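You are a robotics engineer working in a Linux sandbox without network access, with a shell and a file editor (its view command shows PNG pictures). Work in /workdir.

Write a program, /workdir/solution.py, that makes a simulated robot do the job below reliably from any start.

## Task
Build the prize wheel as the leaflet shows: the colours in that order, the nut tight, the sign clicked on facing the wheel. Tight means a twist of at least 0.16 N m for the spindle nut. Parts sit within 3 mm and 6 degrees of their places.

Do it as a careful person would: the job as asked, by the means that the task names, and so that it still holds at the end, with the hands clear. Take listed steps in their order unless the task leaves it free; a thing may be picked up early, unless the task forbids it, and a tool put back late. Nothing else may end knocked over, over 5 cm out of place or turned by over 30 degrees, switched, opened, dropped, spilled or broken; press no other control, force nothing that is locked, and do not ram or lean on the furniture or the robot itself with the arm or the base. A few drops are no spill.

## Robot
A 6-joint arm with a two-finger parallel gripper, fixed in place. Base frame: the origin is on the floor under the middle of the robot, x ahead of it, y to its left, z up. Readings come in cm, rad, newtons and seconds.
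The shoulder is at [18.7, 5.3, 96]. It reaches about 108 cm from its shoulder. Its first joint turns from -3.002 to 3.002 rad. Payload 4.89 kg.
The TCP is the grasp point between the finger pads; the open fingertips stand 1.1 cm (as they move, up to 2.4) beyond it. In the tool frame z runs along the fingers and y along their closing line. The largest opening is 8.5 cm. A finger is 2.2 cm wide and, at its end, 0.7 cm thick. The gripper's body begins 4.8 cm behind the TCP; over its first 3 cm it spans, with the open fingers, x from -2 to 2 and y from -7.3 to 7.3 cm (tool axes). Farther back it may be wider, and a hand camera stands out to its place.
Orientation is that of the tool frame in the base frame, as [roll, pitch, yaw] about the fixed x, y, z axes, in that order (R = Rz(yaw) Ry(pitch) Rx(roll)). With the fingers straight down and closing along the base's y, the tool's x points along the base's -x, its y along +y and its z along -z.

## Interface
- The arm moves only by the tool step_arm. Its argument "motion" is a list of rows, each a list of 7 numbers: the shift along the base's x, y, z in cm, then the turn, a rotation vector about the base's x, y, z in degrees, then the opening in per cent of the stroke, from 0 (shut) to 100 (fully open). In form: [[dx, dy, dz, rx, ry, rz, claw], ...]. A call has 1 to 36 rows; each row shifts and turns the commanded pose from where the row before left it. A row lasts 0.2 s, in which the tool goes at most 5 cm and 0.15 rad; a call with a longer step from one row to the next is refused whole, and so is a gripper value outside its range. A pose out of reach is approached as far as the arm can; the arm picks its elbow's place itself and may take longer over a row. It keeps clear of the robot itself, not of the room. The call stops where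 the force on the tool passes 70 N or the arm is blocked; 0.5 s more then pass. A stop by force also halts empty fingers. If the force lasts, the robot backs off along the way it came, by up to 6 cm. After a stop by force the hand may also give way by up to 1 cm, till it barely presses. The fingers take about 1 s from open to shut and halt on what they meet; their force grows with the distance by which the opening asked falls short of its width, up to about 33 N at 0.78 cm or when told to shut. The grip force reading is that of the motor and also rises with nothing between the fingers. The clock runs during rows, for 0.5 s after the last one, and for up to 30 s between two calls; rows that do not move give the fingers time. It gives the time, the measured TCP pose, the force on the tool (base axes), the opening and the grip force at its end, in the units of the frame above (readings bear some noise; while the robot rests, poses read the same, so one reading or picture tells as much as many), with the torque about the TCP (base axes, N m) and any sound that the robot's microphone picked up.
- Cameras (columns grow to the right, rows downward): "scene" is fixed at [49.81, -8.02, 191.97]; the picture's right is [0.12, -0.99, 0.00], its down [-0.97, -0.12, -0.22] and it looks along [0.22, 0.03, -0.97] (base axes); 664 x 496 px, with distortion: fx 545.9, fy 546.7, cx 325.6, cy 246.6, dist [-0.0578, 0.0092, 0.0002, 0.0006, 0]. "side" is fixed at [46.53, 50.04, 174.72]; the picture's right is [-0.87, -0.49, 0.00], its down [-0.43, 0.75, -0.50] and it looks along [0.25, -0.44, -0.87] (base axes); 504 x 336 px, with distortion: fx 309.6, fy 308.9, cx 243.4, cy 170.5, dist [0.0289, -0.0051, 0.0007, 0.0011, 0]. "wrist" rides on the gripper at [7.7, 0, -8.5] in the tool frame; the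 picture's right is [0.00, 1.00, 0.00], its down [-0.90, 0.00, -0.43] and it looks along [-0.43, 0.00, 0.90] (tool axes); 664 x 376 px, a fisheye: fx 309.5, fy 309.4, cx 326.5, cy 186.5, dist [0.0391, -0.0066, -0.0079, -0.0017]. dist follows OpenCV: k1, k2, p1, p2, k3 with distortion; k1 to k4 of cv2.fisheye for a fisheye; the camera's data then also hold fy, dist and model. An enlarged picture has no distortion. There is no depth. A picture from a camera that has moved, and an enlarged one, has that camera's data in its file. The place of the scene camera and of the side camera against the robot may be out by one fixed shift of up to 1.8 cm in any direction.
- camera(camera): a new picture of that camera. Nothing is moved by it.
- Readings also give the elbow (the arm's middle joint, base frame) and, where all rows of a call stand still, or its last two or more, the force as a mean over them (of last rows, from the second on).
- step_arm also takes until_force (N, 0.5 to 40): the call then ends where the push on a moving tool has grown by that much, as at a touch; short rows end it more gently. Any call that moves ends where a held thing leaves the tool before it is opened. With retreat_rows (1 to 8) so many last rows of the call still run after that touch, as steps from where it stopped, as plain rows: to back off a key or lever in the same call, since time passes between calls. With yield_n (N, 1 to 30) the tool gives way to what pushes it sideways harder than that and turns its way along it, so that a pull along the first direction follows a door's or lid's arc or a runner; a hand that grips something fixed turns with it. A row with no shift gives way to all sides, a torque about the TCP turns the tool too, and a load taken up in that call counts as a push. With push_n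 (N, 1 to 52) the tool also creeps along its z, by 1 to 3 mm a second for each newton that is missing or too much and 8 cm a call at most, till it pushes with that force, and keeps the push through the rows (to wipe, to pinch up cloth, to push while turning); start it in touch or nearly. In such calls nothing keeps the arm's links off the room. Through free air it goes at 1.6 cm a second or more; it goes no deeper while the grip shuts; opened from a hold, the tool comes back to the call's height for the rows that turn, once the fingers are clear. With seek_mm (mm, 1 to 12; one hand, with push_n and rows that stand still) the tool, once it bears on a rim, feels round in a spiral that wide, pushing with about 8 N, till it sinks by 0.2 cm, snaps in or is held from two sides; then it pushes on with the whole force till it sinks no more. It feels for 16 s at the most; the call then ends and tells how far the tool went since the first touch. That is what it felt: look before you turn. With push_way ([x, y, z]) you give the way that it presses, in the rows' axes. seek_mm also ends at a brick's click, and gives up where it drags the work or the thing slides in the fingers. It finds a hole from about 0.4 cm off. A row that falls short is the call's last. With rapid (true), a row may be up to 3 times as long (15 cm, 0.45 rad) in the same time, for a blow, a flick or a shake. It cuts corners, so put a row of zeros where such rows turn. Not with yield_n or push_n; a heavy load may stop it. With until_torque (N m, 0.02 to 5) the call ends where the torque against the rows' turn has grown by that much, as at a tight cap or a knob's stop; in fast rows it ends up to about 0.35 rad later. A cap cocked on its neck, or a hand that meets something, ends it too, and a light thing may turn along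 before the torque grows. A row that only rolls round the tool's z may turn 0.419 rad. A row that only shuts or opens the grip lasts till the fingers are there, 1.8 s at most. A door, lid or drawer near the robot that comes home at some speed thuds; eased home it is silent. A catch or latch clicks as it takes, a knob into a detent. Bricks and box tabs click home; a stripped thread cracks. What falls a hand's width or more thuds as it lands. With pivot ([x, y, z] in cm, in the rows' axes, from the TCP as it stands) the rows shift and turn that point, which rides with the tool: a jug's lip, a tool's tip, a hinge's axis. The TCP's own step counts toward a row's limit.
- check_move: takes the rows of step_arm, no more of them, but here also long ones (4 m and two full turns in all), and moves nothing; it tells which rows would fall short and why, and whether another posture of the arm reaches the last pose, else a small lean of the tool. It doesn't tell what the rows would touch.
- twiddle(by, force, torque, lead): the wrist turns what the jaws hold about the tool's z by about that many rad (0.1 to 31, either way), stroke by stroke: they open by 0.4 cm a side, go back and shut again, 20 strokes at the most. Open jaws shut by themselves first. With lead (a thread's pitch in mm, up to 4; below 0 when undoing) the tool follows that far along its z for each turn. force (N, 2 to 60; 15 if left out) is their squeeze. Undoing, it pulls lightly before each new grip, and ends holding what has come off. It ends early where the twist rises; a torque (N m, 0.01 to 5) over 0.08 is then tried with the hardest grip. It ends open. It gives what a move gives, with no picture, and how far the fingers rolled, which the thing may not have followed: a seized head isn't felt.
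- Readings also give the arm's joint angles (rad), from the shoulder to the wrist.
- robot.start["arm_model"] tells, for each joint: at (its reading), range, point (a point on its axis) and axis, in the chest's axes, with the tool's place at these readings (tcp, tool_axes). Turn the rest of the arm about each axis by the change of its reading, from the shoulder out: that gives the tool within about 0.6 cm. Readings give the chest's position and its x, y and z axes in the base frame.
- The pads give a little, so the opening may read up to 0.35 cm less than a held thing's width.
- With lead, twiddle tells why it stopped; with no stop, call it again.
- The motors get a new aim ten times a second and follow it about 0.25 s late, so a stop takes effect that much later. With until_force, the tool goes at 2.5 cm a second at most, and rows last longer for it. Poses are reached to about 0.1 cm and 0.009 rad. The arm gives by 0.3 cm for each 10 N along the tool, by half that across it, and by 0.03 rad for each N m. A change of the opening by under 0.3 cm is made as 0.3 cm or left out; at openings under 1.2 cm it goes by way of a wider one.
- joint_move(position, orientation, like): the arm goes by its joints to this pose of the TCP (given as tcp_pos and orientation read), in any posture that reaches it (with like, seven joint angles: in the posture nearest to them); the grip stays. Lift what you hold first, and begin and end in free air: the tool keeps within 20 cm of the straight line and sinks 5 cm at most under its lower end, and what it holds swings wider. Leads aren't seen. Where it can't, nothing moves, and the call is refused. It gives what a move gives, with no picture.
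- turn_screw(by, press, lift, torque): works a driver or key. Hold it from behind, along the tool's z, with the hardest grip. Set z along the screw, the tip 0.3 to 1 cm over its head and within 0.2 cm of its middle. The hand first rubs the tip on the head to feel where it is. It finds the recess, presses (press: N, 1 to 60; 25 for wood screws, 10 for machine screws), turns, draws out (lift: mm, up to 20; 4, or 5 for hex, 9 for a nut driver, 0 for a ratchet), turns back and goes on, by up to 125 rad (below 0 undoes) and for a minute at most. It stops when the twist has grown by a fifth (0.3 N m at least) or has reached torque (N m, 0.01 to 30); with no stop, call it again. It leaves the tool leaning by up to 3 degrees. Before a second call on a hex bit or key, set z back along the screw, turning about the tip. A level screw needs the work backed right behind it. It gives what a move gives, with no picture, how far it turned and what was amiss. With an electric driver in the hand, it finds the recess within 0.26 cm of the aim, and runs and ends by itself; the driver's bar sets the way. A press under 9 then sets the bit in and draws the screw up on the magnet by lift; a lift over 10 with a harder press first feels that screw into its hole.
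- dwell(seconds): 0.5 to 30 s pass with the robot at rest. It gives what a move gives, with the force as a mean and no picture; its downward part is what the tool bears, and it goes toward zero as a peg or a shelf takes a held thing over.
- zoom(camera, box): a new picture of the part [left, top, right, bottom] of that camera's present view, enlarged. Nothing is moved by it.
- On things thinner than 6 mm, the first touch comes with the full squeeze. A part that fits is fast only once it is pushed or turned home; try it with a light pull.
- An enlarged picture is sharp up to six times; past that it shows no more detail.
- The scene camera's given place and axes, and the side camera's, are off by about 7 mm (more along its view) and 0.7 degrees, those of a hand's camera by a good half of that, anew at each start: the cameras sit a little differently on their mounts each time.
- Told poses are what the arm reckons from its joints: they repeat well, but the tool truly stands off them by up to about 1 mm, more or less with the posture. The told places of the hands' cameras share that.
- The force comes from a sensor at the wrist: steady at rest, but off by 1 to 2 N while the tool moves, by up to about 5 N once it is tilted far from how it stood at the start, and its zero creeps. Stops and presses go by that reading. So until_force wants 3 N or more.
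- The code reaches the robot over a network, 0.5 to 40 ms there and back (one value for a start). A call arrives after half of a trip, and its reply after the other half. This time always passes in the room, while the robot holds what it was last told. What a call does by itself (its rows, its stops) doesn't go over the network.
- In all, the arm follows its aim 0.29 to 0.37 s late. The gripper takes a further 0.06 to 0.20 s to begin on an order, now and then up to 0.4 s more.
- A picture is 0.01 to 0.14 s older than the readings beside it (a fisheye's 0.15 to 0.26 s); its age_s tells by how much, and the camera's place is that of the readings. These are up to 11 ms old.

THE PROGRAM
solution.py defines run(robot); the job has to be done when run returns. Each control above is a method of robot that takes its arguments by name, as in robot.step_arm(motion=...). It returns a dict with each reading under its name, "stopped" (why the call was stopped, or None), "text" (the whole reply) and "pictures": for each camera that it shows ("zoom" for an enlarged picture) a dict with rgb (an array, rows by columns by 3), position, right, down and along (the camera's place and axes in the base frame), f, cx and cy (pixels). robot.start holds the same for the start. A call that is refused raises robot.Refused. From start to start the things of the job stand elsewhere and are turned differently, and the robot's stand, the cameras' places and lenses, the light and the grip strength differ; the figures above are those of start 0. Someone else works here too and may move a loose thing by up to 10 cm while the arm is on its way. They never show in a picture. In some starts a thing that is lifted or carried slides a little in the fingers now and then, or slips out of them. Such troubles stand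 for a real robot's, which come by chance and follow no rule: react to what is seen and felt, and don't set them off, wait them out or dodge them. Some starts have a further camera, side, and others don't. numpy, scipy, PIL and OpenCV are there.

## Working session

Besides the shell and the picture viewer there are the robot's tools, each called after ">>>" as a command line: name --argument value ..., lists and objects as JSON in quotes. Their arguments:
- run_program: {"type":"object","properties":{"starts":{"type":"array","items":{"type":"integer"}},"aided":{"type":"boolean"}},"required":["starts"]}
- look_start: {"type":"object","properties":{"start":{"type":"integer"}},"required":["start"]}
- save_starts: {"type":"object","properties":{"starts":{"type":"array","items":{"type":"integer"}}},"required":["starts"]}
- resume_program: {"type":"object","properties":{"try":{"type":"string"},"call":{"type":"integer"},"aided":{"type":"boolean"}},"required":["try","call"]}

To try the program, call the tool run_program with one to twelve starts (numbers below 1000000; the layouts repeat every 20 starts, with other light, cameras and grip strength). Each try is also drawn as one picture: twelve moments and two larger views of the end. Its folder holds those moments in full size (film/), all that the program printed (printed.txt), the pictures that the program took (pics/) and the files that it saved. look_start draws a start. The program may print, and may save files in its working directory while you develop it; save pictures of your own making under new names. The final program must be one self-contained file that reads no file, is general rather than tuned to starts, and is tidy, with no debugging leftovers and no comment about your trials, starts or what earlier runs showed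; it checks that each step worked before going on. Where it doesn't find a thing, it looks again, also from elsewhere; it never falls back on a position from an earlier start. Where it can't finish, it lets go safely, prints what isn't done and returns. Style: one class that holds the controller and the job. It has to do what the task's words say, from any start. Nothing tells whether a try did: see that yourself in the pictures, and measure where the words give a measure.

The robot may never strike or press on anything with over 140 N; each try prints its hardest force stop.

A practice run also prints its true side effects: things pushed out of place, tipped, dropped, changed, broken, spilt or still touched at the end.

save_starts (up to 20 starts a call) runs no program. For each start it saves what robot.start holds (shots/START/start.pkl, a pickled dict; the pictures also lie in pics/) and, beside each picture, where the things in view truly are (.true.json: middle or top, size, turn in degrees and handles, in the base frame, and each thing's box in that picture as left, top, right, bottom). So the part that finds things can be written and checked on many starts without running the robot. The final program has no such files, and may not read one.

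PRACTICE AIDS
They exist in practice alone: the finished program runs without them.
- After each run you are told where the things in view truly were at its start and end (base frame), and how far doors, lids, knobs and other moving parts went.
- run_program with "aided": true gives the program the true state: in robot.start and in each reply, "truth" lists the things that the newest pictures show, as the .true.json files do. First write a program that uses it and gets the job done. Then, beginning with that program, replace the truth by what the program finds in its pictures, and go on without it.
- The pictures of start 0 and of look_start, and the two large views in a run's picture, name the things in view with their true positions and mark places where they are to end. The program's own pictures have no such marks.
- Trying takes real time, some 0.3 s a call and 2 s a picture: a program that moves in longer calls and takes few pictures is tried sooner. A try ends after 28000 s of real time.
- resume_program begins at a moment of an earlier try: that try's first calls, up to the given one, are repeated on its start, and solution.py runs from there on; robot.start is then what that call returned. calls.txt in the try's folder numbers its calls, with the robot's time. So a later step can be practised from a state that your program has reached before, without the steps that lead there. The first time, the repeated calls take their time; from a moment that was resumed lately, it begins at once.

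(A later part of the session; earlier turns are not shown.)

```bash
cd /workdir && cat src/30_*.py src/40_*.py
```

```text
# ---------------------------------------------------------------- pictures

def make_view(picture, camera, white, balls=None):
    """An enlarged picture with the camera's pose, the colour of the bare table and the hand in it."""
    return dict(image=cv2.GaussianBlur(picture['rgb'].astype(np.float32), (0, 0), 0.8), f=picture['f'],
                centre=np.array([picture['cx'], picture['cy']]), camera=camera, white=white, balls=balls)


def camera_pose(picture):
    pose = np.eye(4)
    axes = np.c_[picture['right'], picture['down'], picture['along']]
    pose[:3, :3], pose[:3, 3] = Rotation.from_matrix(axes).as_matrix(), picture['position']
    return pose


def project(view, points):
    local = (points - view['camera'][:3, 3]) @ view['camera'][:3, :3]
    return local[..., :2] / np.maximum(local[..., 2:], 0.1) * view['f'] + view['centre']


def inside(view, pixels, margin=3):
    return ((pixels > margin) & (pixels < np.array(view['image'].shape[1::-1]) - 1 - margin)).all(-1)


def sample(image, pixels):
    pixels = pixels.astype(np.float32)
    return cv2.remap(image, pixels[..., 0], pixels[..., 1], cv2.INTER_LINEAR, borderMode=cv2.BORDER_REPLICATE)


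def seen_edges(shape, pose, view, others=(), whole=False):
    """Places and directions of the edge samples that the view should show."""
    eye, edges = view['camera'][:3, 3], shape['edges']
    own_eye = apply(inverse(pose), eye)
    sight = own_eye - edges[:, :3]
    edges = edges[(sight * edges[:, 6:9]).sum(1) * (sight * edges[:, 9:]).sum(1) <= 0]
    edges = edges[~hidden(edges[:, :3], own_eye, shape['solids'])]
    points, directions = apply(pose, edges[:, :3]), edges[:, 3:6] @ pose[:3, :3].T
    if whole:
        return points, directions
    shown = inside(view, project(view, points)) & ~hidden(points, eye, others, view['balls'])
    return points[shown], directions[shown]


def steps_across(view, pixels, normals, reach):
    """Offsets and strengths (0 to 1) of the four clearest steps of colour on each line."""
    offsets = np.arange(-reach - 2, reach + 3)
    lines = pixels[:, None] + offsets[:, None] * normals[:, None]
    sideways = normals[:, None, ::-1] * [1, -1]
    profile = np.mean([sample(view['image'], lines + k * sideways) for k in (-4, -2, 0, 2, 4)], 0) + 12
    slope = np.linalg.norm(profile[:, 2:] - profile[:, :-2], axis=2)
    contrast = slope[:, 1:-1] / np.linalg.norm(cv2.blur(profile, (5, 1))[:, 2:-2], axis=2)
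    peaks = contrast * ((slope[:, 1:-1] >= slope[:, :-2]) & (slope[:, 1:-1] > slope[:, 2:]))
    best, rows = np.argsort(-peaks, axis=1)[:, :4], np.arange(len(pixels))[:, None]
    before, top, after = (slope[rows, best + k] for k in range(3))
    exact = np.clip(0.5 * (before - after) / np.minimum(before - 2 * top + after, -1e-6), -0.5, 0.5)
    return best - reach + exact, np.clip((peaks[rows, best] - 0.012) / 0.05, 0, 1)


def measure_edges(shape, pose, view, others, pivot, blur):
    """For each edge sample in view: how a step of the pose moves it, and the picture's edges near it."""
    points, directions = seen_edges(shape, pose, view, others)
    if len(points) < 8:
        return None
    pixels = project(view, points)
    normals = unit(project(view, points + 0.01 * directions) - pixels)[:, ::-1] * [1, -1]
    axes = view['camera'][:3, :3]
    scales = view['f'] / ((points - view['camera'][:3, 3]) @ axes[:, 2])
    slant = -(normals * (pixels - view['centre'])).sum(1) / view['f']
    gradient = np.c_[normals, slant] @ axes.T * scales[:, None]
    scale = np.median(scales)
    width = max(blur * scale, 0.8)
    offsets, strengths = steps_across(view, pixels, normals, int(2.5 * width) + 3)
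    return np.c_[gradient, np.cross(points - pivot, gradient)], offsets, strengths, width, scale


def fit(shape, pose, views, freedom, blur=0.2, others=()):
    """Fits a shape's edges to the views, from a pose about twice 'blur' off at most.

    freedom: how far the pose may be off sideways, in height (cm), in tilt and in turn (degrees).
    Returns the pose, the share of its edges that each view confirms, and the fit's information matrix.
    """
    side, height, lean, turn = freedom
    prior = np.diag(np.r_[side, side, height, np.radians([lean, lean, turn])] ** -2.0)
    total, information = np.zeros(6), prior
    for blur in np.geomspace(blur, 0.02, 2 + int(2.2 * np.log(blur / 0.02))):
        pivot = apply(pose, shape['middle'])
        measured = [measure_edges(shape, pose, view, others, pivot, blur) for view in views]
        step = np.zeros(6)
        for _ in range(6):
            information, pull = prior.copy(), -prior @ total
            for jacobian, offsets, strengths, width, scale in filter(None, measured):
                weights = strengths * np.exp(-0.5 * ((offsets - (jacobian @ step)[:, None]) / width) ** 2)
                weights /= (weights.sum(1, keepdims=True) + 0.15) * ((0.04 * scale) ** 2 + width ** 2)
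                information += jacobian.T @ (jacobian * weights.sum(1)[:, None])
                pull += jacobian.T @ (weights * offsets).sum(1)
            step = np.linalg.solve(information, pull)
        pose, total = nudged(pose, step, pivot), total + step
    support = np.zeros(len(views))
    for k, found in enumerate(measured):
        if found:
            jacobian, offsets, strengths, _, scale = found
            close = np.exp(-0.5 * ((offsets - (jacobian @ step)[:, None]) / max(0.035 * scale, 1.0)) ** 2)
            support[k] = (np.sqrt(strengths) * close).max(1).sum() / max(len(offsets), 40)
    return pose, support, information


def tone(rgb, white):
    """Colour as red against green, yellow against blue, and lightness, all against the bare table."""
    red, green, blue = np.moveaxis((rgb + 4.0) / (white + 4.0), -1, 0)
    total = red + green + blue
    return np.stack([(red - green) / total, (red + green - 2 * blue) / total / 2, np.log(total / 3)], -1)


def unlikeness(name, rgb, white):
    """How unlike the named thing's colour these are, in squared spreads. Saturation counts for little."""
    *hue, lightness, hue_spread, spread = TONES[name.split()[-1]]
    tones, hue = tone(rgb, white), np.array(hue)
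    strength = np.clip(tones[..., :2] @ hue / (hue @ hue + 1e-9), 0.7, 1.4)
    off = np.linalg.norm(tones[..., :2] - strength[..., None] * hue, axis=-1)
    return (off / hue_spread) ** 2 + ((tones[..., 2] - lightness) / spread) ** 2


def colour_at(view, points):
    """The median colour of the view at these points."""
    return np.median(sample(view['image'], project(view, points)[None])[0], axis=0)


def shown_spots(shape, pose, eye):
    """The shape's colour spots that can be seen from the eye, weighted by how squarely they face it."""
    spots, own_eye = shape['spots'], apply(inverse(pose), eye)
    normals = unit(np.transpose([distances(spots + step, shape['solids'], 1) - distances(spots - step, shape['solids'], 1)
                                 for step in 0.05 * np.eye(3)]))
    weights = np.maximum((normals * unit(own_eye - spots)).sum(1), 0) ** 2 * ~hidden(spots, own_eye, shape['solids'])
    return apply(pose, spots), weights


def colour_match(name, pose, view, others=()):
    """From 0 to 1, how well the view shows the named thing's colour at this pose."""
    eye = view['camera'][:3, 3]
    spots, weights = shown_spots(shape_of(name), pose, eye)
    pixels = project(view, spots)
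    weights = weights * (inside(view, pixels) & ~hidden(spots, eye, others, view['balls']))
    if weights.sum() < 0.1 or view['white'] is None:
        return 1.0
    off = unlikeness(name, sample(view['image'], pixels[None])[0], view['white'])
    return min(1.0, 1.15 * np.average(1 / (1 + (off / 7) ** 2), weights=weights))


def resting(shape, rest, spot, yaw):
    """The pose of a shape that lies in this rest with its middle above the spot."""
    pose = turned(Z, yaw) @ rest
    return shifted(pose, spot - np.r_[apply(pose, shape['middle'])[:2], apply(pose, shape['hull'])[:, 2].min()])


def lowered(shape, pose, eye, floor):
    """The pose moved along the line of sight till the shape's lowest point has the floor's height."""
    sight = apply(pose, shape['middle']) - eye
    return shifted(pose, sight * (floor - apply(pose, shape['hull'])[:, 2].min()) / sight[2])


def flattened(name, view, spot, cell, size):
    """The view laid onto a level grid round the spot, as edge directions and likeness of colour."""
    grid = np.arange(-size, size + 1) * cell
    ground = np.stack([*np.meshgrid(spot[0] + grid, spot[1] + grid), np.full((len(grid),) * 2, spot[2])], -1)
    pixels = project(view, ground)
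    flat = sum(sample(view['image'], project(view, ground + 0.3 * cell * np.array([x, y, 0])))
               for x in (-1, 1) for y in (-1, 1)) / 4
    shown = inside(view, pixels)
    light = np.linalg.norm(cv2.blur(flat, (3, 3)) + 12, axis=2, keepdims=True)
    across, down = (cv2.Sobel(flat, -1, k, 1 - k, scale=0.25) / light for k in (1, 0))
    moments = [cv2.GaussianBlur(m.sum(2) * shown, (0, 0), 1.1)
               for m in (down ** 2 - across ** 2, -2 * across * down, down ** 2 + across ** 2)]
    colour = shown * (1.0 if view['white'] is None else np.exp(-unlikeness(name, flat, view['white']) / 4))
    return np.dstack([moments[0] / (moments[2] + 0.0012), moments[1] / (moments[2] + 0.0012), colour]).astype(np.float32)


def attitudes(shape):
    """Turns, about 26 degrees apart, in which a shape that has fallen may lie or lean."""
    return [turned(X, lean) @ turned(Z, spin) for lean in (0, 22, 45, 68, 90, 115, 140, 162, 180) for spin in
            np.linspace(0, shape['period'], 1 + int(shape['period'] / 27 * np.sin(np.radians(lean))), endpoint=False)]


def search(name, shape, view, spot, half):
    """Scored poses in which a shape may rest within 'half' of the spot: its outline is slid over the view."""
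    cell = float(np.clip(shape['radius'] / 24, 0.12, 0.4))
    size, border = int(half / cell), int(min(1.5 * shape['radius'] + 1, 34) / cell)
    centre = spot + (12.0 if name == 'leaflet' else 1.0) * Z
    field = flattened(name, view, centre, cell, size + border)
    if cv2.blur(field[..., 2], (7, 7))[border // 2:-border // 2, border // 2:-border // 2].max() < 0.35:
        return []
    eye, found = view['camera'][:3, 3], []
    for rest in shape['rests']:
        period = shape['period'] if abs(rest[2, 2]) > 0.99 else 360
        for yaw in shape.get('yaws', np.arange(0, max(period, 1), 7.5 if shape['radius'] > 4 else 15)):
            pose = resting(shape, rest, spot, yaw)
            points, directions = seen_edges(shape, pose, view, whole=True)
            spots, weights = shown_spots(shape, pose, eye)
            points, ahead, spots = [(eye + (p - eye) * (centre[2] - eye[2]) / (p[:, 2:] - eye[2]) - centre)[:, :2] / cell
                                    for p in (points, points + 0.01 * directions, spots)]
            along = unit(ahead - points)
            template = np.zeros((2 * border + 1, 2 * border + 1, 3), np.float32)
            layers = ((points, along[:, 0] ** 2 - along[:, 1] ** 2), (points, 2 * along.prod(1)),
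                      (spots, 0.4 * weights / (weights.mean() + 1e-6)))
            for k, (where, value) in enumerate(layers):
                columns, rows = np.clip(np.rint(where).astype(int) + border, 0, 2 * border).T
                np.add.at(template[..., k], (rows, columns), value / max(len(where), 1))
            scores = cv2.matchTemplate(field, template, cv2.TM_CCORR)
            for _ in range(2):
                _, score, _, at = cv2.minMaxLoc(scores)
                found.append((score, shifted(pose, np.r_[(np.array(at) - size) * cell, 0])))
                cv2.circle(scores, at, int(0.6 * shape['radius'] / cell), -1, -1)
    return found


def distinct(found, shape, count, degrees=25):
    """The best few of the scored poses that aren't near copies of a better one."""
    kept = []
    for entry in sorted(found, key=lambda entry: -entry[0]):
        middle = apply(entry[1], shape['middle'])
        if not any(np.linalg.norm(middle - apply(other[1], shape['middle'])) < max(1.0, 0.25 * shape['radius'])
                   and mismatch(shape, entry[1], other[1])[1] < degrees for other in kept):
            kept.append(entry)
            if len(kept) == count:
                break
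    return kept


def mismatch(shape, pose, goal):
    """How far a pose is from the goal in cm and in degrees, but for turns that leave the shape the same."""
    distance = np.linalg.norm(apply(pose, shape['middle']) - apply(goal, shape['middle']))
    lean = angle(pose[:3, 2], goal[:3, 2])
    if not shape['period']:
        return distance, lean
    turn = heading((inverse(goal) @ aligned(pose, goal[:3, 2], pose[:3, 3]))[:3, 0])
    return distance, max(lean, abs(wrapped(turn, shape['period'])))


def lettering(view, pose):
    """The share of thin, dark strokes on the face of the sign's plate that the view shows."""
    side = np.sign(apply(inverse(pose), view['camera'][:3, 3])[1])
    across, up = np.meshgrid(np.arange(-3.1, 3.1, 0.05), np.arange(2.4, 5.5, 0.05))
    face = sample(view['image'], project(view, apply(pose, np.dstack([across, 0 * up + 0.28 * side, up]))))
    strokes = cv2.morphologyEx(np.log(face[..., :2].mean(2) + 5), cv2.MORPH_BLACKHAT, np.ones((11, 11)))
    return np.mean(strokes > 0.4)


def hand_eye(shape, pose, views):
    """Finds the wrist camera's error from several views of a shape; returns it and the shape's pose."""
    error = np.eye(4)
    for blur in (0.45, 0.1):
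        fits = []
        for view in views:
            camera = view['camera'] @ error
            seen, support, information = fit(shape, pose, [dict(view, camera=camera)], (2, 2, 4, 6), blur)
            if support[0] > 0.45:
                spread = np.linalg.inv(information) + np.diag([0.02] * 3 + [0.001] * 3) ** 2
                fits.append((view['camera'], inverse(camera) @ seen, np.linalg.cholesky(np.linalg.inv(spread)).T))
        if len(fits) < 4:
            raise RuntimeError('the wrist camera could not be calibrated')

        def residuals(values):
            lens, true = frame(values[:3], values[3:6]), nudged(pose, values[6:], pose[:3, 3])
            result = [values[:6] / [0.5, 0.5, 0.5, 0.01, 0.01, 0.01]]
            for camera, local, weight in fits:
                seen = camera @ lens @ local
                shift = apply(true, shape['middle']) - apply(seen, shape['middle'])
                result.append(weight @ np.r_[shift, turn_between(seen, true)])
            return np.concatenate(result)

        values = least_squares(residuals, np.zeros(12), loss='soft_l1', f_scale=2).x
        error, pose = frame(values[:3], values[3:6]), nudged(pose, values[6:], pose[:3, 3])
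    return error, pose
class PrizeWheelBuilder:
    """Controls the robot and does the job."""

    def __init__(self, robot):
        self.robot = robot
        self.reading = robot.start
        self.aim = self.tool()
        self.claw = 100.0
        self.table = 75.0
        self.poses = {}
        self.seats = {}
        self.fixtures = []
        self.order = []
        self.held = None
        self.grasp = None
        self.width = 0.0
        self.fastened = set()
        self.unsure = False
        self.sides = itertools.cycle(VIEW_PAIRS)
        self.white = {'scene': None, 'wrist': None}
        self.mount = inverse(self.aim) @ camera_pose(robot.start['pictures']['wrist'])
        self.lens_error = {'scene': np.eye(4), 'wrist': np.eye(4)}
        arm = robot.start['arm_model']
        points, axes = np.array(arm['point']), np.array(arm['axis'])
        self.limits = np.array(arm['range'])[[0, 1, 3, 4, 5, 6]]
        self.shoulder = points[0] + robot.start['chest position']
        self.links = [np.linalg.norm(np.cross(points[b] - points[a], axes[1])) for a, b in ((1, 3), (3, 4), (4, 6))]
        self.links[2] = abs((points[6] - points[4]) @ axes[5])
        self.side_offset = (points[6] - points[0]) @ axes[1]
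        self.hand_length = (arm['tcp'] - points[5]) @ axes[6]

    # ------------------------------------------------------------ where things are

    def where(self, name):
        if name == self.held:
            return self.tool() @ inverse(self.grasp)
        if name in self.seats:
            carrier, seat = self.seats[name]
            return self.where(carrier) @ seat
        return self.poses[name]

    def middle(self, name):
        return apply(self.where(name), shape_of(name)['middle'])

    def solids(self, without=()):
        """Everything that is known to stand on the table."""
        result = list(self.fixtures)
        for name in self.poses:
            if name != self.held and name not in without:
                own = shape_of(name)['solids'] + (LEAFLET_PROP if name == 'leaflet' else [])
                result += placed_solids(own, self.where(name))
        return result

    # ------------------------------------------------------------ the arm

    def tool(self):
        pose = frame(self.reading['tcp_pos'])
        pose[:3, :3] = Rotation.from_euler('xyz', self.reading['orientation']).as_matrix()
        return pose

    def gap(self):
        return self.reading['finger_gap']

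    def posture(self, pose, slack=0.0):
        """Joint angles for a tool pose and the arm's wrist as balls, or None out of easy reach."""
        upper, fore, link = self.links
        wrist = pose[:3, 3] - self.hand_length * pose[:3, 2] - self.shoulder
        if np.hypot(*wrist[:2]) < self.side_offset + 5:
            return None
        swing = np.arctan2(wrist[1], wrist[0]) - np.arcsin(self.side_offset / np.hypot(*wrist[:2]))
        plane = frame(turn=swing * Z)
        rest = (plane.T @ pose @ FINGERS_DOWN)[:3, :3]
        pitch, lean, roll = np.arctan2(rest[0, 2], rest[2, 2]), -np.arcsin(rest[1, 2]), np.arctan2(rest[1, 0], rest[1, 1])
        ahead, left = plane[:3, 0], plane[:3, 1]
        bend = wrist - link * (np.cos(pitch) * ahead - np.sin(pitch) * Z)
        out, up = bend @ ahead, bend[2]
        cosine = (out ** 2 + up ** 2 - upper ** 2 - fore ** 2) / (2 * upper * fore)
        if abs(cosine) > np.cos(0.26 - slack) or abs(lean) > 1.2:
            return None
        elbow = np.arccos(cosine)
        lift = np.arctan2(out, up) - np.arctan2(fore * np.sin(elbow), upper + fore * cosine)
        joints = np.array([swing, lift, elbow, lift + elbow - pitch, np.pi / 2 - lean, -roll])
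        if (np.abs(joints - self.limits.mean(1)) > np.ptp(self.limits, axis=1) / 2 - 0.15 + slack).any():
            return None
        end = bend - self.side_offset * left
        back = -(np.sin(lift + elbow) * ahead + np.cos(lift + elbow) * Z)
        middles = np.array([wrist, wrist - 2 * pose[:3, 2], bend, (bend + end) / 2, end, end + 9 * back, end + 18 * back])
        return joints, np.c_[middles + self.shoulder, np.full(len(middles), 6.0)]

    @staticmethod
    def orientation(joints):
        """The tool's axes at these joint angles."""
        swing, lift, elbow, bend, lean, roll = joints
        return (frame(turn=swing * Z) @ frame(turn=(lift + elbow - bend) * Y) @ frame(turn=(np.pi / 2 - lean) * X)
                @ frame(turn=-roll * Z) @ FINGERS_DOWN)

    def clearance(self, pose, gap, solids, slack=0.0, load=None):
        """The room round the hand, the arm and a load at a tool pose; -9 out of reach."""
        posture = self.posture(pose, slack)
        if posture is None:
            return -9.0
        balls = np.vstack([hand_balls(gap), CAMERA_BALLS] + ([] if load is None else [load]))
        balls[:, :3] = apply(pose, balls[:, :3])
        balls = np.vstack([balls, posture[1]])
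        room = np.minimum(distances(balls[:, :3], solids, 9), balls[:, 2] - self.table)
        return (room - balls[:, 3] - 0.5 * (balls[:, 3] > 1.8)).min()

    def note(self, reply):
        """Takes in a call's readings; notices the sign's click and a part that has left the fingers."""
        self.reading = reply
        if self.held == 'sign' and 'snap' in str(reply.get('heard')):
            self.fastened.add('sign')
        if self.held and self.gap() < max(0.6 * self.width, self.width - 1.2):
            name, pose, self.held, self.aim = self.held, self.where(self.held), None, self.tool()
            lowest = apply(pose, shape_of(name)['hull'])[:, 2].min()
            self.poses[name] = shifted(pose, (self.floor_under(pose[:3, 3], [name]) - lowest) * Z)
            raise RuntimeError(f'the {name} has slipped out of the fingers')
        return reply

    def move(self, poses, pace=4.5, rest=2, **options):
        """Moves the tool straight from pose to pose, at most 'pace' cm a row. Returns why it stopped early."""
        rows, aim = [], self.aim
        for pose in poses:
            length, turn = np.linalg.norm(pose[:3, 3] - aim[:3, 3]), np.linalg.norm(turn_between(aim, pose))
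            for left in range(int(np.ceil(max(length / pace, turn / min(0.14, 0.1 * pace)) - 0.002)), 0, -1):
                row = np.round(np.r_[pose[:3, 3] - aim[:3, 3], np.degrees(turn_between(aim, pose))] / left, 2)
                aim = nudged(aim, np.r_[row[:3], np.radians(row[3:])], aim[:3, 3])
                rows.append([*row.tolist(), self.claw])
        rows += [[0, 0, 0, 0, 0, 0, self.claw]] * rest
        for first in range(0, len(rows), 36):
            stopped = self.note(self.robot.step_arm(motion=rows[first:first + 36], **options))['stopped']
            if stopped:
                self.aim = self.tool()
                return stopped
        self.aim = aim
        lag = np.linalg.norm(aim[:3, 3] - self.reading['tcp_pos']) + 10 * np.linalg.norm(turn_between(aim, self.tool()))
        if 'push_n' in options or lag > (0.2 if rest > 1 and not options else 2):
            self.aim = self.tool()
        return None

    def set_gap(self, gap):
        self.claw = float(np.clip(100 * gap / STROKE, 0, 100))
        self.move([], rest=1)

    def between(self, first, second):
        """Poses on the straight line between two, turning the way that the wrist's joints allow."""
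        ends = [self.posture(pose, 0.2) for pose in (first, second)]
        if None in ends:
            return None
        shift, change = second[:3, 3] - first[:3, 3], ends[1][0] - ends[0][0]
        turn = np.abs([change[0] - change[5], change[1] + change[2] - change[3], change[4]]).sum()
        count = int(np.ceil(max(np.linalg.norm(shift) / 2.2, turn / 0.13) - 1e-6))
        return [shifted(self.orientation(ends[0][0] + change * part), first[:3, 3] + shift * part)
                for part in np.arange(1, count + 1) / count]

    def load_balls(self):
        """The held part as balls in the tool frame."""
        if not self.held:
            return None
        shape = shape_of(self.held)
        grid = np.array(list(itertools.product(*[np.linspace(low, high, 2 + int((high - low) / 1.1)) for low, high
                                                 in zip(shape['hull'].min(0), shape['hull'].max(0))])))
        points = np.vstack([grid[distances(grid, shape['solids'], 1) < 0.3], shape['hull'][::3]])
        return np.c_[apply(inverse(self.grasp), points), np.zeros(len(points))]

    def route(self, goal):
        """A clear way to a tool pose as a list of poses, or None. With a load it keeps as low as it can."""
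        solids, load, gap, ends = self.solids(), self.load_balls(), self.gap(), [self.aim, goal]
        needs = [min(1.3, self.clearance(end, gap, solids, 0.2, load) - 0.15) for end in ends]

        def clear(pose):
            need = min(least + 0.25 * max(np.linalg.norm(pose[:3, 3] - end[:3, 3]) - 3, 0)
                       for least, end in zip(needs, ends))
            return self.clearance(pose, gap, solids, 0.1, load) >= min(need, 1.3)

        outward = [(end[:3, 3] - self.shoulder) * [1, 1, 0] for end in ends]
        for tuck in (0, 4, 12, 24):
            nearer = [shifted(end, -unit(out) * np.clip(np.linalg.norm(out) - 48, 0, tuck))
                      for end, out in zip(ends, outward)]
            legs = [self.between(a, b) for a, b in zip([self.aim, *nearer], [*nearer, goal])]
            if None in legs:
                continue
            path = sum(legs, [self.aim])
            heights = np.array([pose[2, 3] for pose in path])
            slopes = 1.6 * np.maximum(np.abs(np.subtract.outer(*[range(len(path))] * 2)) - 1, 0)
            low = np.maximum((heights[[0, -1]] - slopes[:, [0, -1]]).max(1), heights.min()) if self.held else heights
            path = [shifted(pose, min(dip, 0) * Z) for pose, dip in zip(path, low - heights)]
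            rises = [next((rise for rise in np.arange(0, 27, 0.75) if clear(shifted(pose, rise * Z))), 99) for pose in path]
            path = [shifted(pose, rise * Z) for pose, rise in zip(path, (rises - slopes).max(1))]
            if max(rises) < 99 and all(map(clear, path)):
                return path + [goal]
        return None

    def travel(self, goal, rest=3):
        """Goes to a tool pose through free air."""
        path = self.route(goal)
        if path is None:
            raise RuntimeError('there is no clear way for the arm')
        stopped = self.move(path, rest=rest)
        if stopped:
            self.move([], rest=4)
            raise RuntimeError(f'the arm was stopped: {stopped}')

    # ------------------------------------------------------------ the cameras

    def wrist_camera(self, pose):
        return pose @ self.mount @ self.lens_error['wrist']

    def snapshot(self, spot, radius):
        """An enlarged wrist picture of the ball round the spot."""
        lens = self.robot.start['pictures']['wrist']
        local = apply(inverse(self.wrist_camera(self.tool())), spot)
        off_axis = np.arctan2(np.hypot(*local[:2]), local[2])
        middle = unit(local[:2]) * lens['f'] * off_axis * (1 + lens['dist'][0] * off_axis ** 2) + [lens['cx'], lens['cy']]
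        half = np.clip(lens['f'] * np.arcsin(min(radius / np.linalg.norm(local), 0.7)), 50, None)
        size = np.array(lens['rgb'].shape[1::-1])
        middle = np.clip(middle, 20, size - 20)
        box = np.r_[np.maximum(middle - half, 0), np.minimum(middle + half, size)]
        picture = self.robot.zoom(camera='wrist', box=[int(value) for value in box])['pictures']['zoom']
        tool = camera_pose(picture) @ inverse(self.mount)
        balls = hand_balls(self.gap())
        balls[:, :3] = apply(tool, balls[:, :3])
        return dict(make_view(picture, self.wrist_camera(tool), self.white['wrist'], balls), tool=tool)

    def viewpoint(self, spot, distance, pitch=-12, yaw=0):
        """A tool pose in reach that has the wrist camera at about this distance from the spot, or None.

        At a pitch of -12 degrees the camera looks straight down; yaw counts from the way outward.
        """
        solids, load = self.solids(), self.load_balls()
        tall = [solid for solid in solids if solid[2] > 20 and solid[1][2] > self.table + 5]
        sight = self.mount[:3, :3] @ [0, -np.sin(0.23), np.cos(0.23)]
        options = itertools.product((0, 10, 20, 30, 42, 55), (0, -25, 25, -55, 55, -90, 90), (1, 1.25, 1.6))
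        for lean, swing, far in sorted(options, key=lambda o: o[0] + 0.4 * abs(o[1]) + 50 * o[2]):
            pose = turned(Z, heading(spot - self.shoulder) + yaw + swing) @ turned(Y, -pitch - lean) @ FINGERS_DOWN
            pose[:3, 3] = spot - pose[:3, :3] @ (far * distance * sight + self.mount[:3, 3])
            if (self.clearance(pose, self.gap(), solids, load=load) > 1.5
                    and not hidden(spot[None] + 1.5 * Z, self.wrist_camera(pose)[:3, 3], tall)[0] and self.route(pose)):
                return pose
        return None

    def look_at(self, spot, radius, distance, pitch=-12, yaw=0):
        pose = self.viewpoint(spot, distance, pitch, yaw)
        if pose is None:
            raise RuntimeError('there is no place to look from')
        self.travel(pose)
        return self.snapshot(spot, radius)

    def overview(self):
        """Swings the arm aside and joins enlarged pictures of the scene camera into one view."""
        side = 1 if self.aim[1, 3] > 25 else -1
        self.travel(turned(Z, side * 78) @ shifted(FINGERS_DOWN, [46, 0, self.table + 36]), rest=0)
        lens = self.robot.start['pictures']['scene']
        size, scale = np.array(lens['rgb'].shape[1::-1]), 2.8
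        whole = dict(rgb=None, f=lens['f'] * scale, cx=lens['cx'] * scale, cy=lens['cy'] * scale)
        canvas = np.zeros((*(size[::-1] * scale).astype(int), 3), np.uint8)
        for corner in itertools.product(range(3), repeat=2):
            box = np.r_[np.maximum(size * corner / 3 - 8, 0), np.minimum(size * (np.array(corner) + 1) / 3 + 8, size)]
            tile = self.robot.zoom(camera='scene', box=[int(value) for value in box])['pictures']['zoom']
            ratio = whole['f'] / tile['f']
            warp = np.array([[ratio, 0, whole['cx'] - ratio * tile['cx']], [0, ratio, whole['cy'] - ratio * tile['cy']]])
            cv2.warpAffine(tile['rgb'], warp, canvas.shape[1::-1], canvas, cv2.INTER_LINEAR, cv2.BORDER_TRANSPARENT)
        return make_view(dict(whole, rgb=canvas), self.lens_error['scene'] @ camera_pose(lens), self.white['scene'])
```

```bash
cd /workdir && cat src/50_*.py
```

```text
    # ------------------------------------------------------------ finding things

    def riders(self, name):
        """The parts that have been put on this one, directly or not."""
        direct = [part for part, (carrier, _) in self.seats.items() if carrier == name]
        return direct + [part for rider in direct for part in self.riders(rider)]

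    def model(self, name):
        """A part's shape together with what rides on it; of the wheel, which may spin, the rim alone."""
        own, pieces = shape_of(name), []
        for rider in self.riders(name):
            piece = placed(shape_of(rider), inverse(self.where(name)) @ self.where(rider))
            if rider == 'wheel':
                piece['edges'] = placed(RIM, inverse(self.where(name)) @ self.where(rider))['edges']
            elif rider in WEDGES and name != 'wheel':
                piece['edges'] = piece['edges'][:0]
            pieces.append(piece)
        return dict(own, **{key: joined(own, *pieces)[key] for key in ('edges', 'solids')})

    def occluders(self, name):
        load = placed_solids(shape_of(self.held)['solids'], self.where(self.held)) if self.held else []
        return self.solids([name, *self.riders(name), *BOARDS]) + (load if name != self.held else [])

    def floor_under(self, point, without):
        """The height of whatever broad thing lies under the point: table, board, foot or wheel."""
        heights = self.table + np.arange(0, 5, 0.1)
        broad = [solid for solid in self.solids(['leaflet', *without]) if solid[2] > 8]
        solid = distances(np.c_[np.tile(point[:2], (len(heights), 1)), heights - 0.05], broad, 1) < 0
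        return heights[solid].max(initial=self.table)

    def put(self, name, pose):
        """Records where a thing is."""
        if name == self.held:
            self.grasp = inverse(pose) @ self.tool()
        elif name in self.seats:
            carrier = self.seats[name][0]
            self.seats[name] = carrier, inverse(self.where(carrier)) @ pose
        else:
            self.poses[name] = pose

    def scored(self, name, fitted, views, others):
        """A fitted pose with a score for its edges, its colour and how much of it is in view."""
        pose, support, _ = fitted
        shape = self.model(name)
        shown = max(len(seen_edges(shape, pose, view, others)[0]) / len(seen_edges(shape, pose, view, whole=True)[0])
                    for view in views)
        score = support.min() * min(1.0, 0.3 + shown) * max(colour_match(name, pose, view, others) for view in views)
        if name in WEDGES and len(views) > 1:
            covers = others + placed_solids(shape['solids'][:1], pose)
            score *= min(1.0, 0.55 + fit(PEG, pose, views, [0.01] * 4, 0.03, covers)[1].max())
        return score, pose

    def candidates(self, name, view, spots, half, count=6):
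        """Scored poses, best first, at which the view may show the thing at rest near one of the spots."""
        shape, others, eye = self.model(name), self.occluders(name), view['camera'][:3, 3]
        own = self.poses if name in BOARDS else [name, *self.riders(name)]
        large, found, result = shape['radius'] > 8, [], []
        freedom, blur = ((1.5, 0.01, 0.1, 10), 0.5) if large else ((1.5, 0.03, 12, 10), 0.25)
        for spot in spots:
            found += search(name, shape, view, np.r_[spot[:2], self.floor_under(spot, own)], half)
        for _, pose in distinct(found, shape, 3 * count):
            floor = self.floor_under(apply(pose, shape['middle']), own)
            pose = lowered(shape, pose, eye, floor)
            if len(result) < count and (large or not hidden(apply(pose, [shape['middle']]) + 0.2 * Z, eye, others)[0]):
                score, pose = self.scored(name, fit(shape, pose, [view], freedom, blur, others), [view], others)
                usual = (1.0 if tilt(pose) < 45 else 0.9) * (1.0 if floor < self.table + 1.1 else 0.8)
                result.append((score * usual, pose))
        return distinct(result, shape, count)

    def settle(self, name, pose, views):
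        """The score and the pose of a part's best fit near a pose, tried from several tilts and end for end."""
        shape, others = self.model(name), self.occluders(name)
        steps = [np.zeros(6)] + [np.r_[0, 0, 0, lean, 0] for lean in circle(0.25, 6) if shape['radius'] < 8]
        if 45 < tilt(pose) < 135:
            steps += [np.r_[along * pose[:3, 2], np.pi * Z] for along in (0, 0.4)]
        elif name == 'cover':
            steps.append(np.r_[0, 0, 0, np.pi * pose[:3, 0]])
        starts = [nudged(pose, step, apply(pose, shape['middle'])) for step in steps]
        freedom = (1, 0.002, 0.02, 15) if name == 'foot' else (1, 1 if len(views) > 1 else 0.08, 15, 15)
        best = max((fit(shape, start, views, freedom, 0.3, others) for start in starts), key=lambda f: f[1].sum())
        return self.scored(name, fit(shape, best[0], views, freedom, 0.06, others), views, others)

    def recognise(self, name, view, spot, half):
        """Looks for a resting thing in a wrist picture; records its pose and tells whether it is there."""
        score, pose = self.settle(name, self.where(name), [view]) if name in self.poses else (0, None)
        for _, start in self.candidates(name, view, [spot[:2]], half, 4)[:2] if score < 0.85 else ():
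            score, pose = max((score, pose), self.settle(name, start, [view]), key=lambda entry: entry[0])
        if score > shape_of(name).get('sure', 0.6):
            self.put(name, pose)
            return True
        return False

    def hunt(self, name, views, spot, half):
        """Looks for a part in any attitude and at any height in two pictures; otherwise like recognise()."""
        shape, others, free = shape_of(name), self.occluders(name), (1, 1, 20, 20)
        rests, eye = attitudes(shape), views[0]['camera'][:3, 3]
        starts = [pose for rest in rests for _, pose in
                  distinct(search(name, dict(shape, rests=[rest]), views[0], spot, half), shape, 200 // len(rests))]
        found = [self.scored(name, fit(shape, pose, views[:1], free, 0.4), views[:1], []) for pose in starts]
        starts = [lowered(shape, pose, eye, self.table + height)
                  for _, pose in distinct(found, shape, 16) for height in np.arange(0, 7.5, 0.9)]
        found = [self.scored(name, fit(shape, pose, views, free, 0.3, others), views, others) for pose in starts]
        score, pose = max(found, key=lambda entry: entry[0], default=(0, None))
        if score > 0.45:
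            self.put(name, pose)
        return score > 0.45

    def places_to_look(self, name):
        """Where the thing was last, round there, where a new overview shows it, and then everywhere.

        Each is a spot, a range, and whether to reckon with a part that has fallen.
        """
        if name in self.poses:
            last = self.middle(name)
            if not self.unsure:
                yield last, 2.5, False
            yield from ((last, 12, fallen) for fallen in (True, False, True, True))
        found = self.candidates(name, self.overview(), TILES, 12, 10)
        spots = [apply(pose, shape_of(name)['middle']) for _, pose in found]
        yield from ((spot, 3, False) for spot in spots[:5])
        yield from ((spot, 6, True) for spot in spots[:3])
        yield from ((np.r_[tile, self.table], 13, False) for tile in TILES)

    def sightings(self, name):
        """Wrist pictures from above in which the thing has been recognised."""
        radius, before = shape_of(name)['radius'], dict(self.poses)
        for spot, half, fallen in self.places_to_look(name):
            distance = np.clip(2.1 * (radius + half), 22, 42)
            if fallen and name != 'foot':
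                spot, sides = np.r_[spot[:2], self.table + 2], next(self.sides)
                if all(self.viewpoint(spot, distance, *side) is not None for side in sides):
                    views = [self.look_at(spot, radius + half, distance, *side) for side in sides]
                    if self.hunt(name, views, spot, half):
                        yield self.look_at(self.middle(name), radius + 2.5, max(22, 2.3 * radius))
            elif not fallen and self.viewpoint(spot, distance) is not None:
                view = self.look_at(spot, radius + half + 0.5, distance)
                if self.recognise(name, view, spot, half):
                    yield view
            self.poses = dict(before)
        raise RuntimeError(f'the {name} is not to be found')

    def locate(self, name):
        """Finds a loose thing and measures it from two sides; returns the two pictures."""
        shape = shape_of(name)
        for first in self.sightings(name):
            views = [first, self.look_at(self.middle(name), shape['radius'] + 2, max(19, 2.3 * shape['radius']), 18)]
            score, pose = self.settle(name, self.where(name), views)
            if score > shape.get('sure', 0.55):
                self.put(name, pose)
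                self.unsure = False
                return views

    def refit(self, name, views, freedom, blur=0.15):
        """Corrects a thing's pose by the views; tells whether they show it there."""
        pose, support, _ = fit(self.model(name), self.where(name), views, freedom, blur, self.occluders(name))
        if support[-1] > shape_of(name).get('sure', 0.55):
            self.put(name, pose)
            return True
        return False

    def note_best(self, name, view, spots, half=12):
        found = self.candidates(name, view, spots, half, 10)
        if found and found[0][0] > 0.4:
            self.poses[name] = found[0][1]
        return name in self.poses

    def calibrate_wrist(self):
        """Finds the wrist camera's error, its white and the table's height from views all round the wheel."""
        next(self.sightings('wheel'))
        wheel = SHAPES['wheel']
        views = [self.look_at(self.middle('wheel'), 11.5, 27, pitch, yaw)
                 for pitch, yaw in ((-12, 0), (18, 0), (12, -75), (-25, -80), (-25, 80), (12, 75))]
        error, self.poses['wheel'] = hand_eye(wheel, self.where('wheel'), views)
        self.lens_error['wrist'] = self.lens_error['wrist'] @ error
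        spots = apply(self.where('wheel'), wheel['spots'])
        self.white['wrist'] = np.median([colour_at(dict(view, camera=view['camera'] @ error), spots) for view in views], 0)
        views = self.locate('foot')
        foot = fit(SHAPES['foot'], self.where('foot'), views, (1, 1, 0.02, 10), 0.3)[0]
        by_wheel = self.where('wheel')[2, 3] - 0.9
        self.table = by_wheel if abs(by_wheel - foot[2, 3]) < 0.4 else foot[2, 3]
        self.poses['foot'] = shifted(turned(Z, heading(foot[:3, 0])), np.r_[foot[:2, 3], self.table])

    def calibrate_scene(self):
        """Takes an overview and sets its camera right by the wheel and the foot."""
        view = self.overview()
        both = joined(*(placed(SHAPES[name], self.where(name)) for name in ('wheel', 'foot')))
        seen = self.candidates('wheel', view, [self.middle('wheel')], 6)[0][1]
        start = frame((seen[:3, 3] - self.where('wheel')[:3, 3]))
        error, support, _ = fit(both, start, [view], (2, 2, 0.7, 0.7), 0.5)
        if support[0] < 0.6:
            raise RuntimeError('the scene camera could not be calibrated')
        self.lens_error['scene'] = inverse(error) @ self.lens_error['scene']
        return dict(view, camera=inverse(error) @ view['camera'])

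    def read_leaflet(self, view):
        """The colours of the leaflet's view from above, clockwise from the pointer."""
        leaflet, costs = self.where('leaflet'), []
        for sector in range(8):
            turns = np.radians(90 - 45 * sector + np.array([-14, -10, 10, 14]))
            spots = [COLOUR_DISC + radius * np.r_[np.cos(turn), np.sin(turn), 0] for turn in turns for radius in (1.7, 2.1, 2.5)]
            rgb = colour_at(view, apply(leaflet, spots))
            costs.append([np.sqrt(unlikeness(colour, rgb, view['white'])) for colour in WEDGES])
        return [WEDGES[k] for k in linear_sum_assignment(costs)[1]]

    def survey(self):
        """Calibrates both cameras, reads the leaflet and notes where everything lies."""
        self.poses, view = {}, self.overview()
        if not self.note_best('wheel', view, TILES):
            raise RuntimeError('the wheel is not to be found')
        view['white'] = self.white['scene'] = colour_at(view, apply(self.where('wheel'), SHAPES['wheel']['spots']))
        if not (self.note_best('foot', view, TILES) and self.note_best('leaflet', view, LEAFLET_TILES, 6.5)):
            raise RuntimeError('the foot or the leaflet is not to be found')
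        self.calibrate_wrist()
        view = self.calibrate_scene()
        self.note_best('leaflet', view, [self.middle('leaflet')], 6.5)
        self.poses['leaflet'] = fit(SHAPES['leaflet'], self.where('leaflet'), [view], (1, 0.1, 1, 3), 0.15)[0]
        self.order = self.read_leaflet(view)
        boards = [pose for _, pose in self.candidates(BOARDS[0], view, TILES, 12)]
        for name in BOARDS:
            self.poses[name] = boards[0]
            boards = [pose for pose in boards if np.linalg.norm(pose[:3, 3] - boards[0][:3, 3]) > 23]
        boards = sorted((self.poses[name] for name in BOARDS), key=lambda pose: np.linalg.norm(pose[:3, 3] - self.middle('wheel')))
        self.poses.update(zip(BOARDS, boards))
        self.fixtures = placed_solids(RACK, boards[0])
        for name in (*WEDGES, 'sign', 'arrow', 'collar', 'cover', 'nut'):
            self.note_best(name, view, TILES)
        self.note_best('post', view, [apply(boards[0], POST_HOLDER)], 2)
        return True
```

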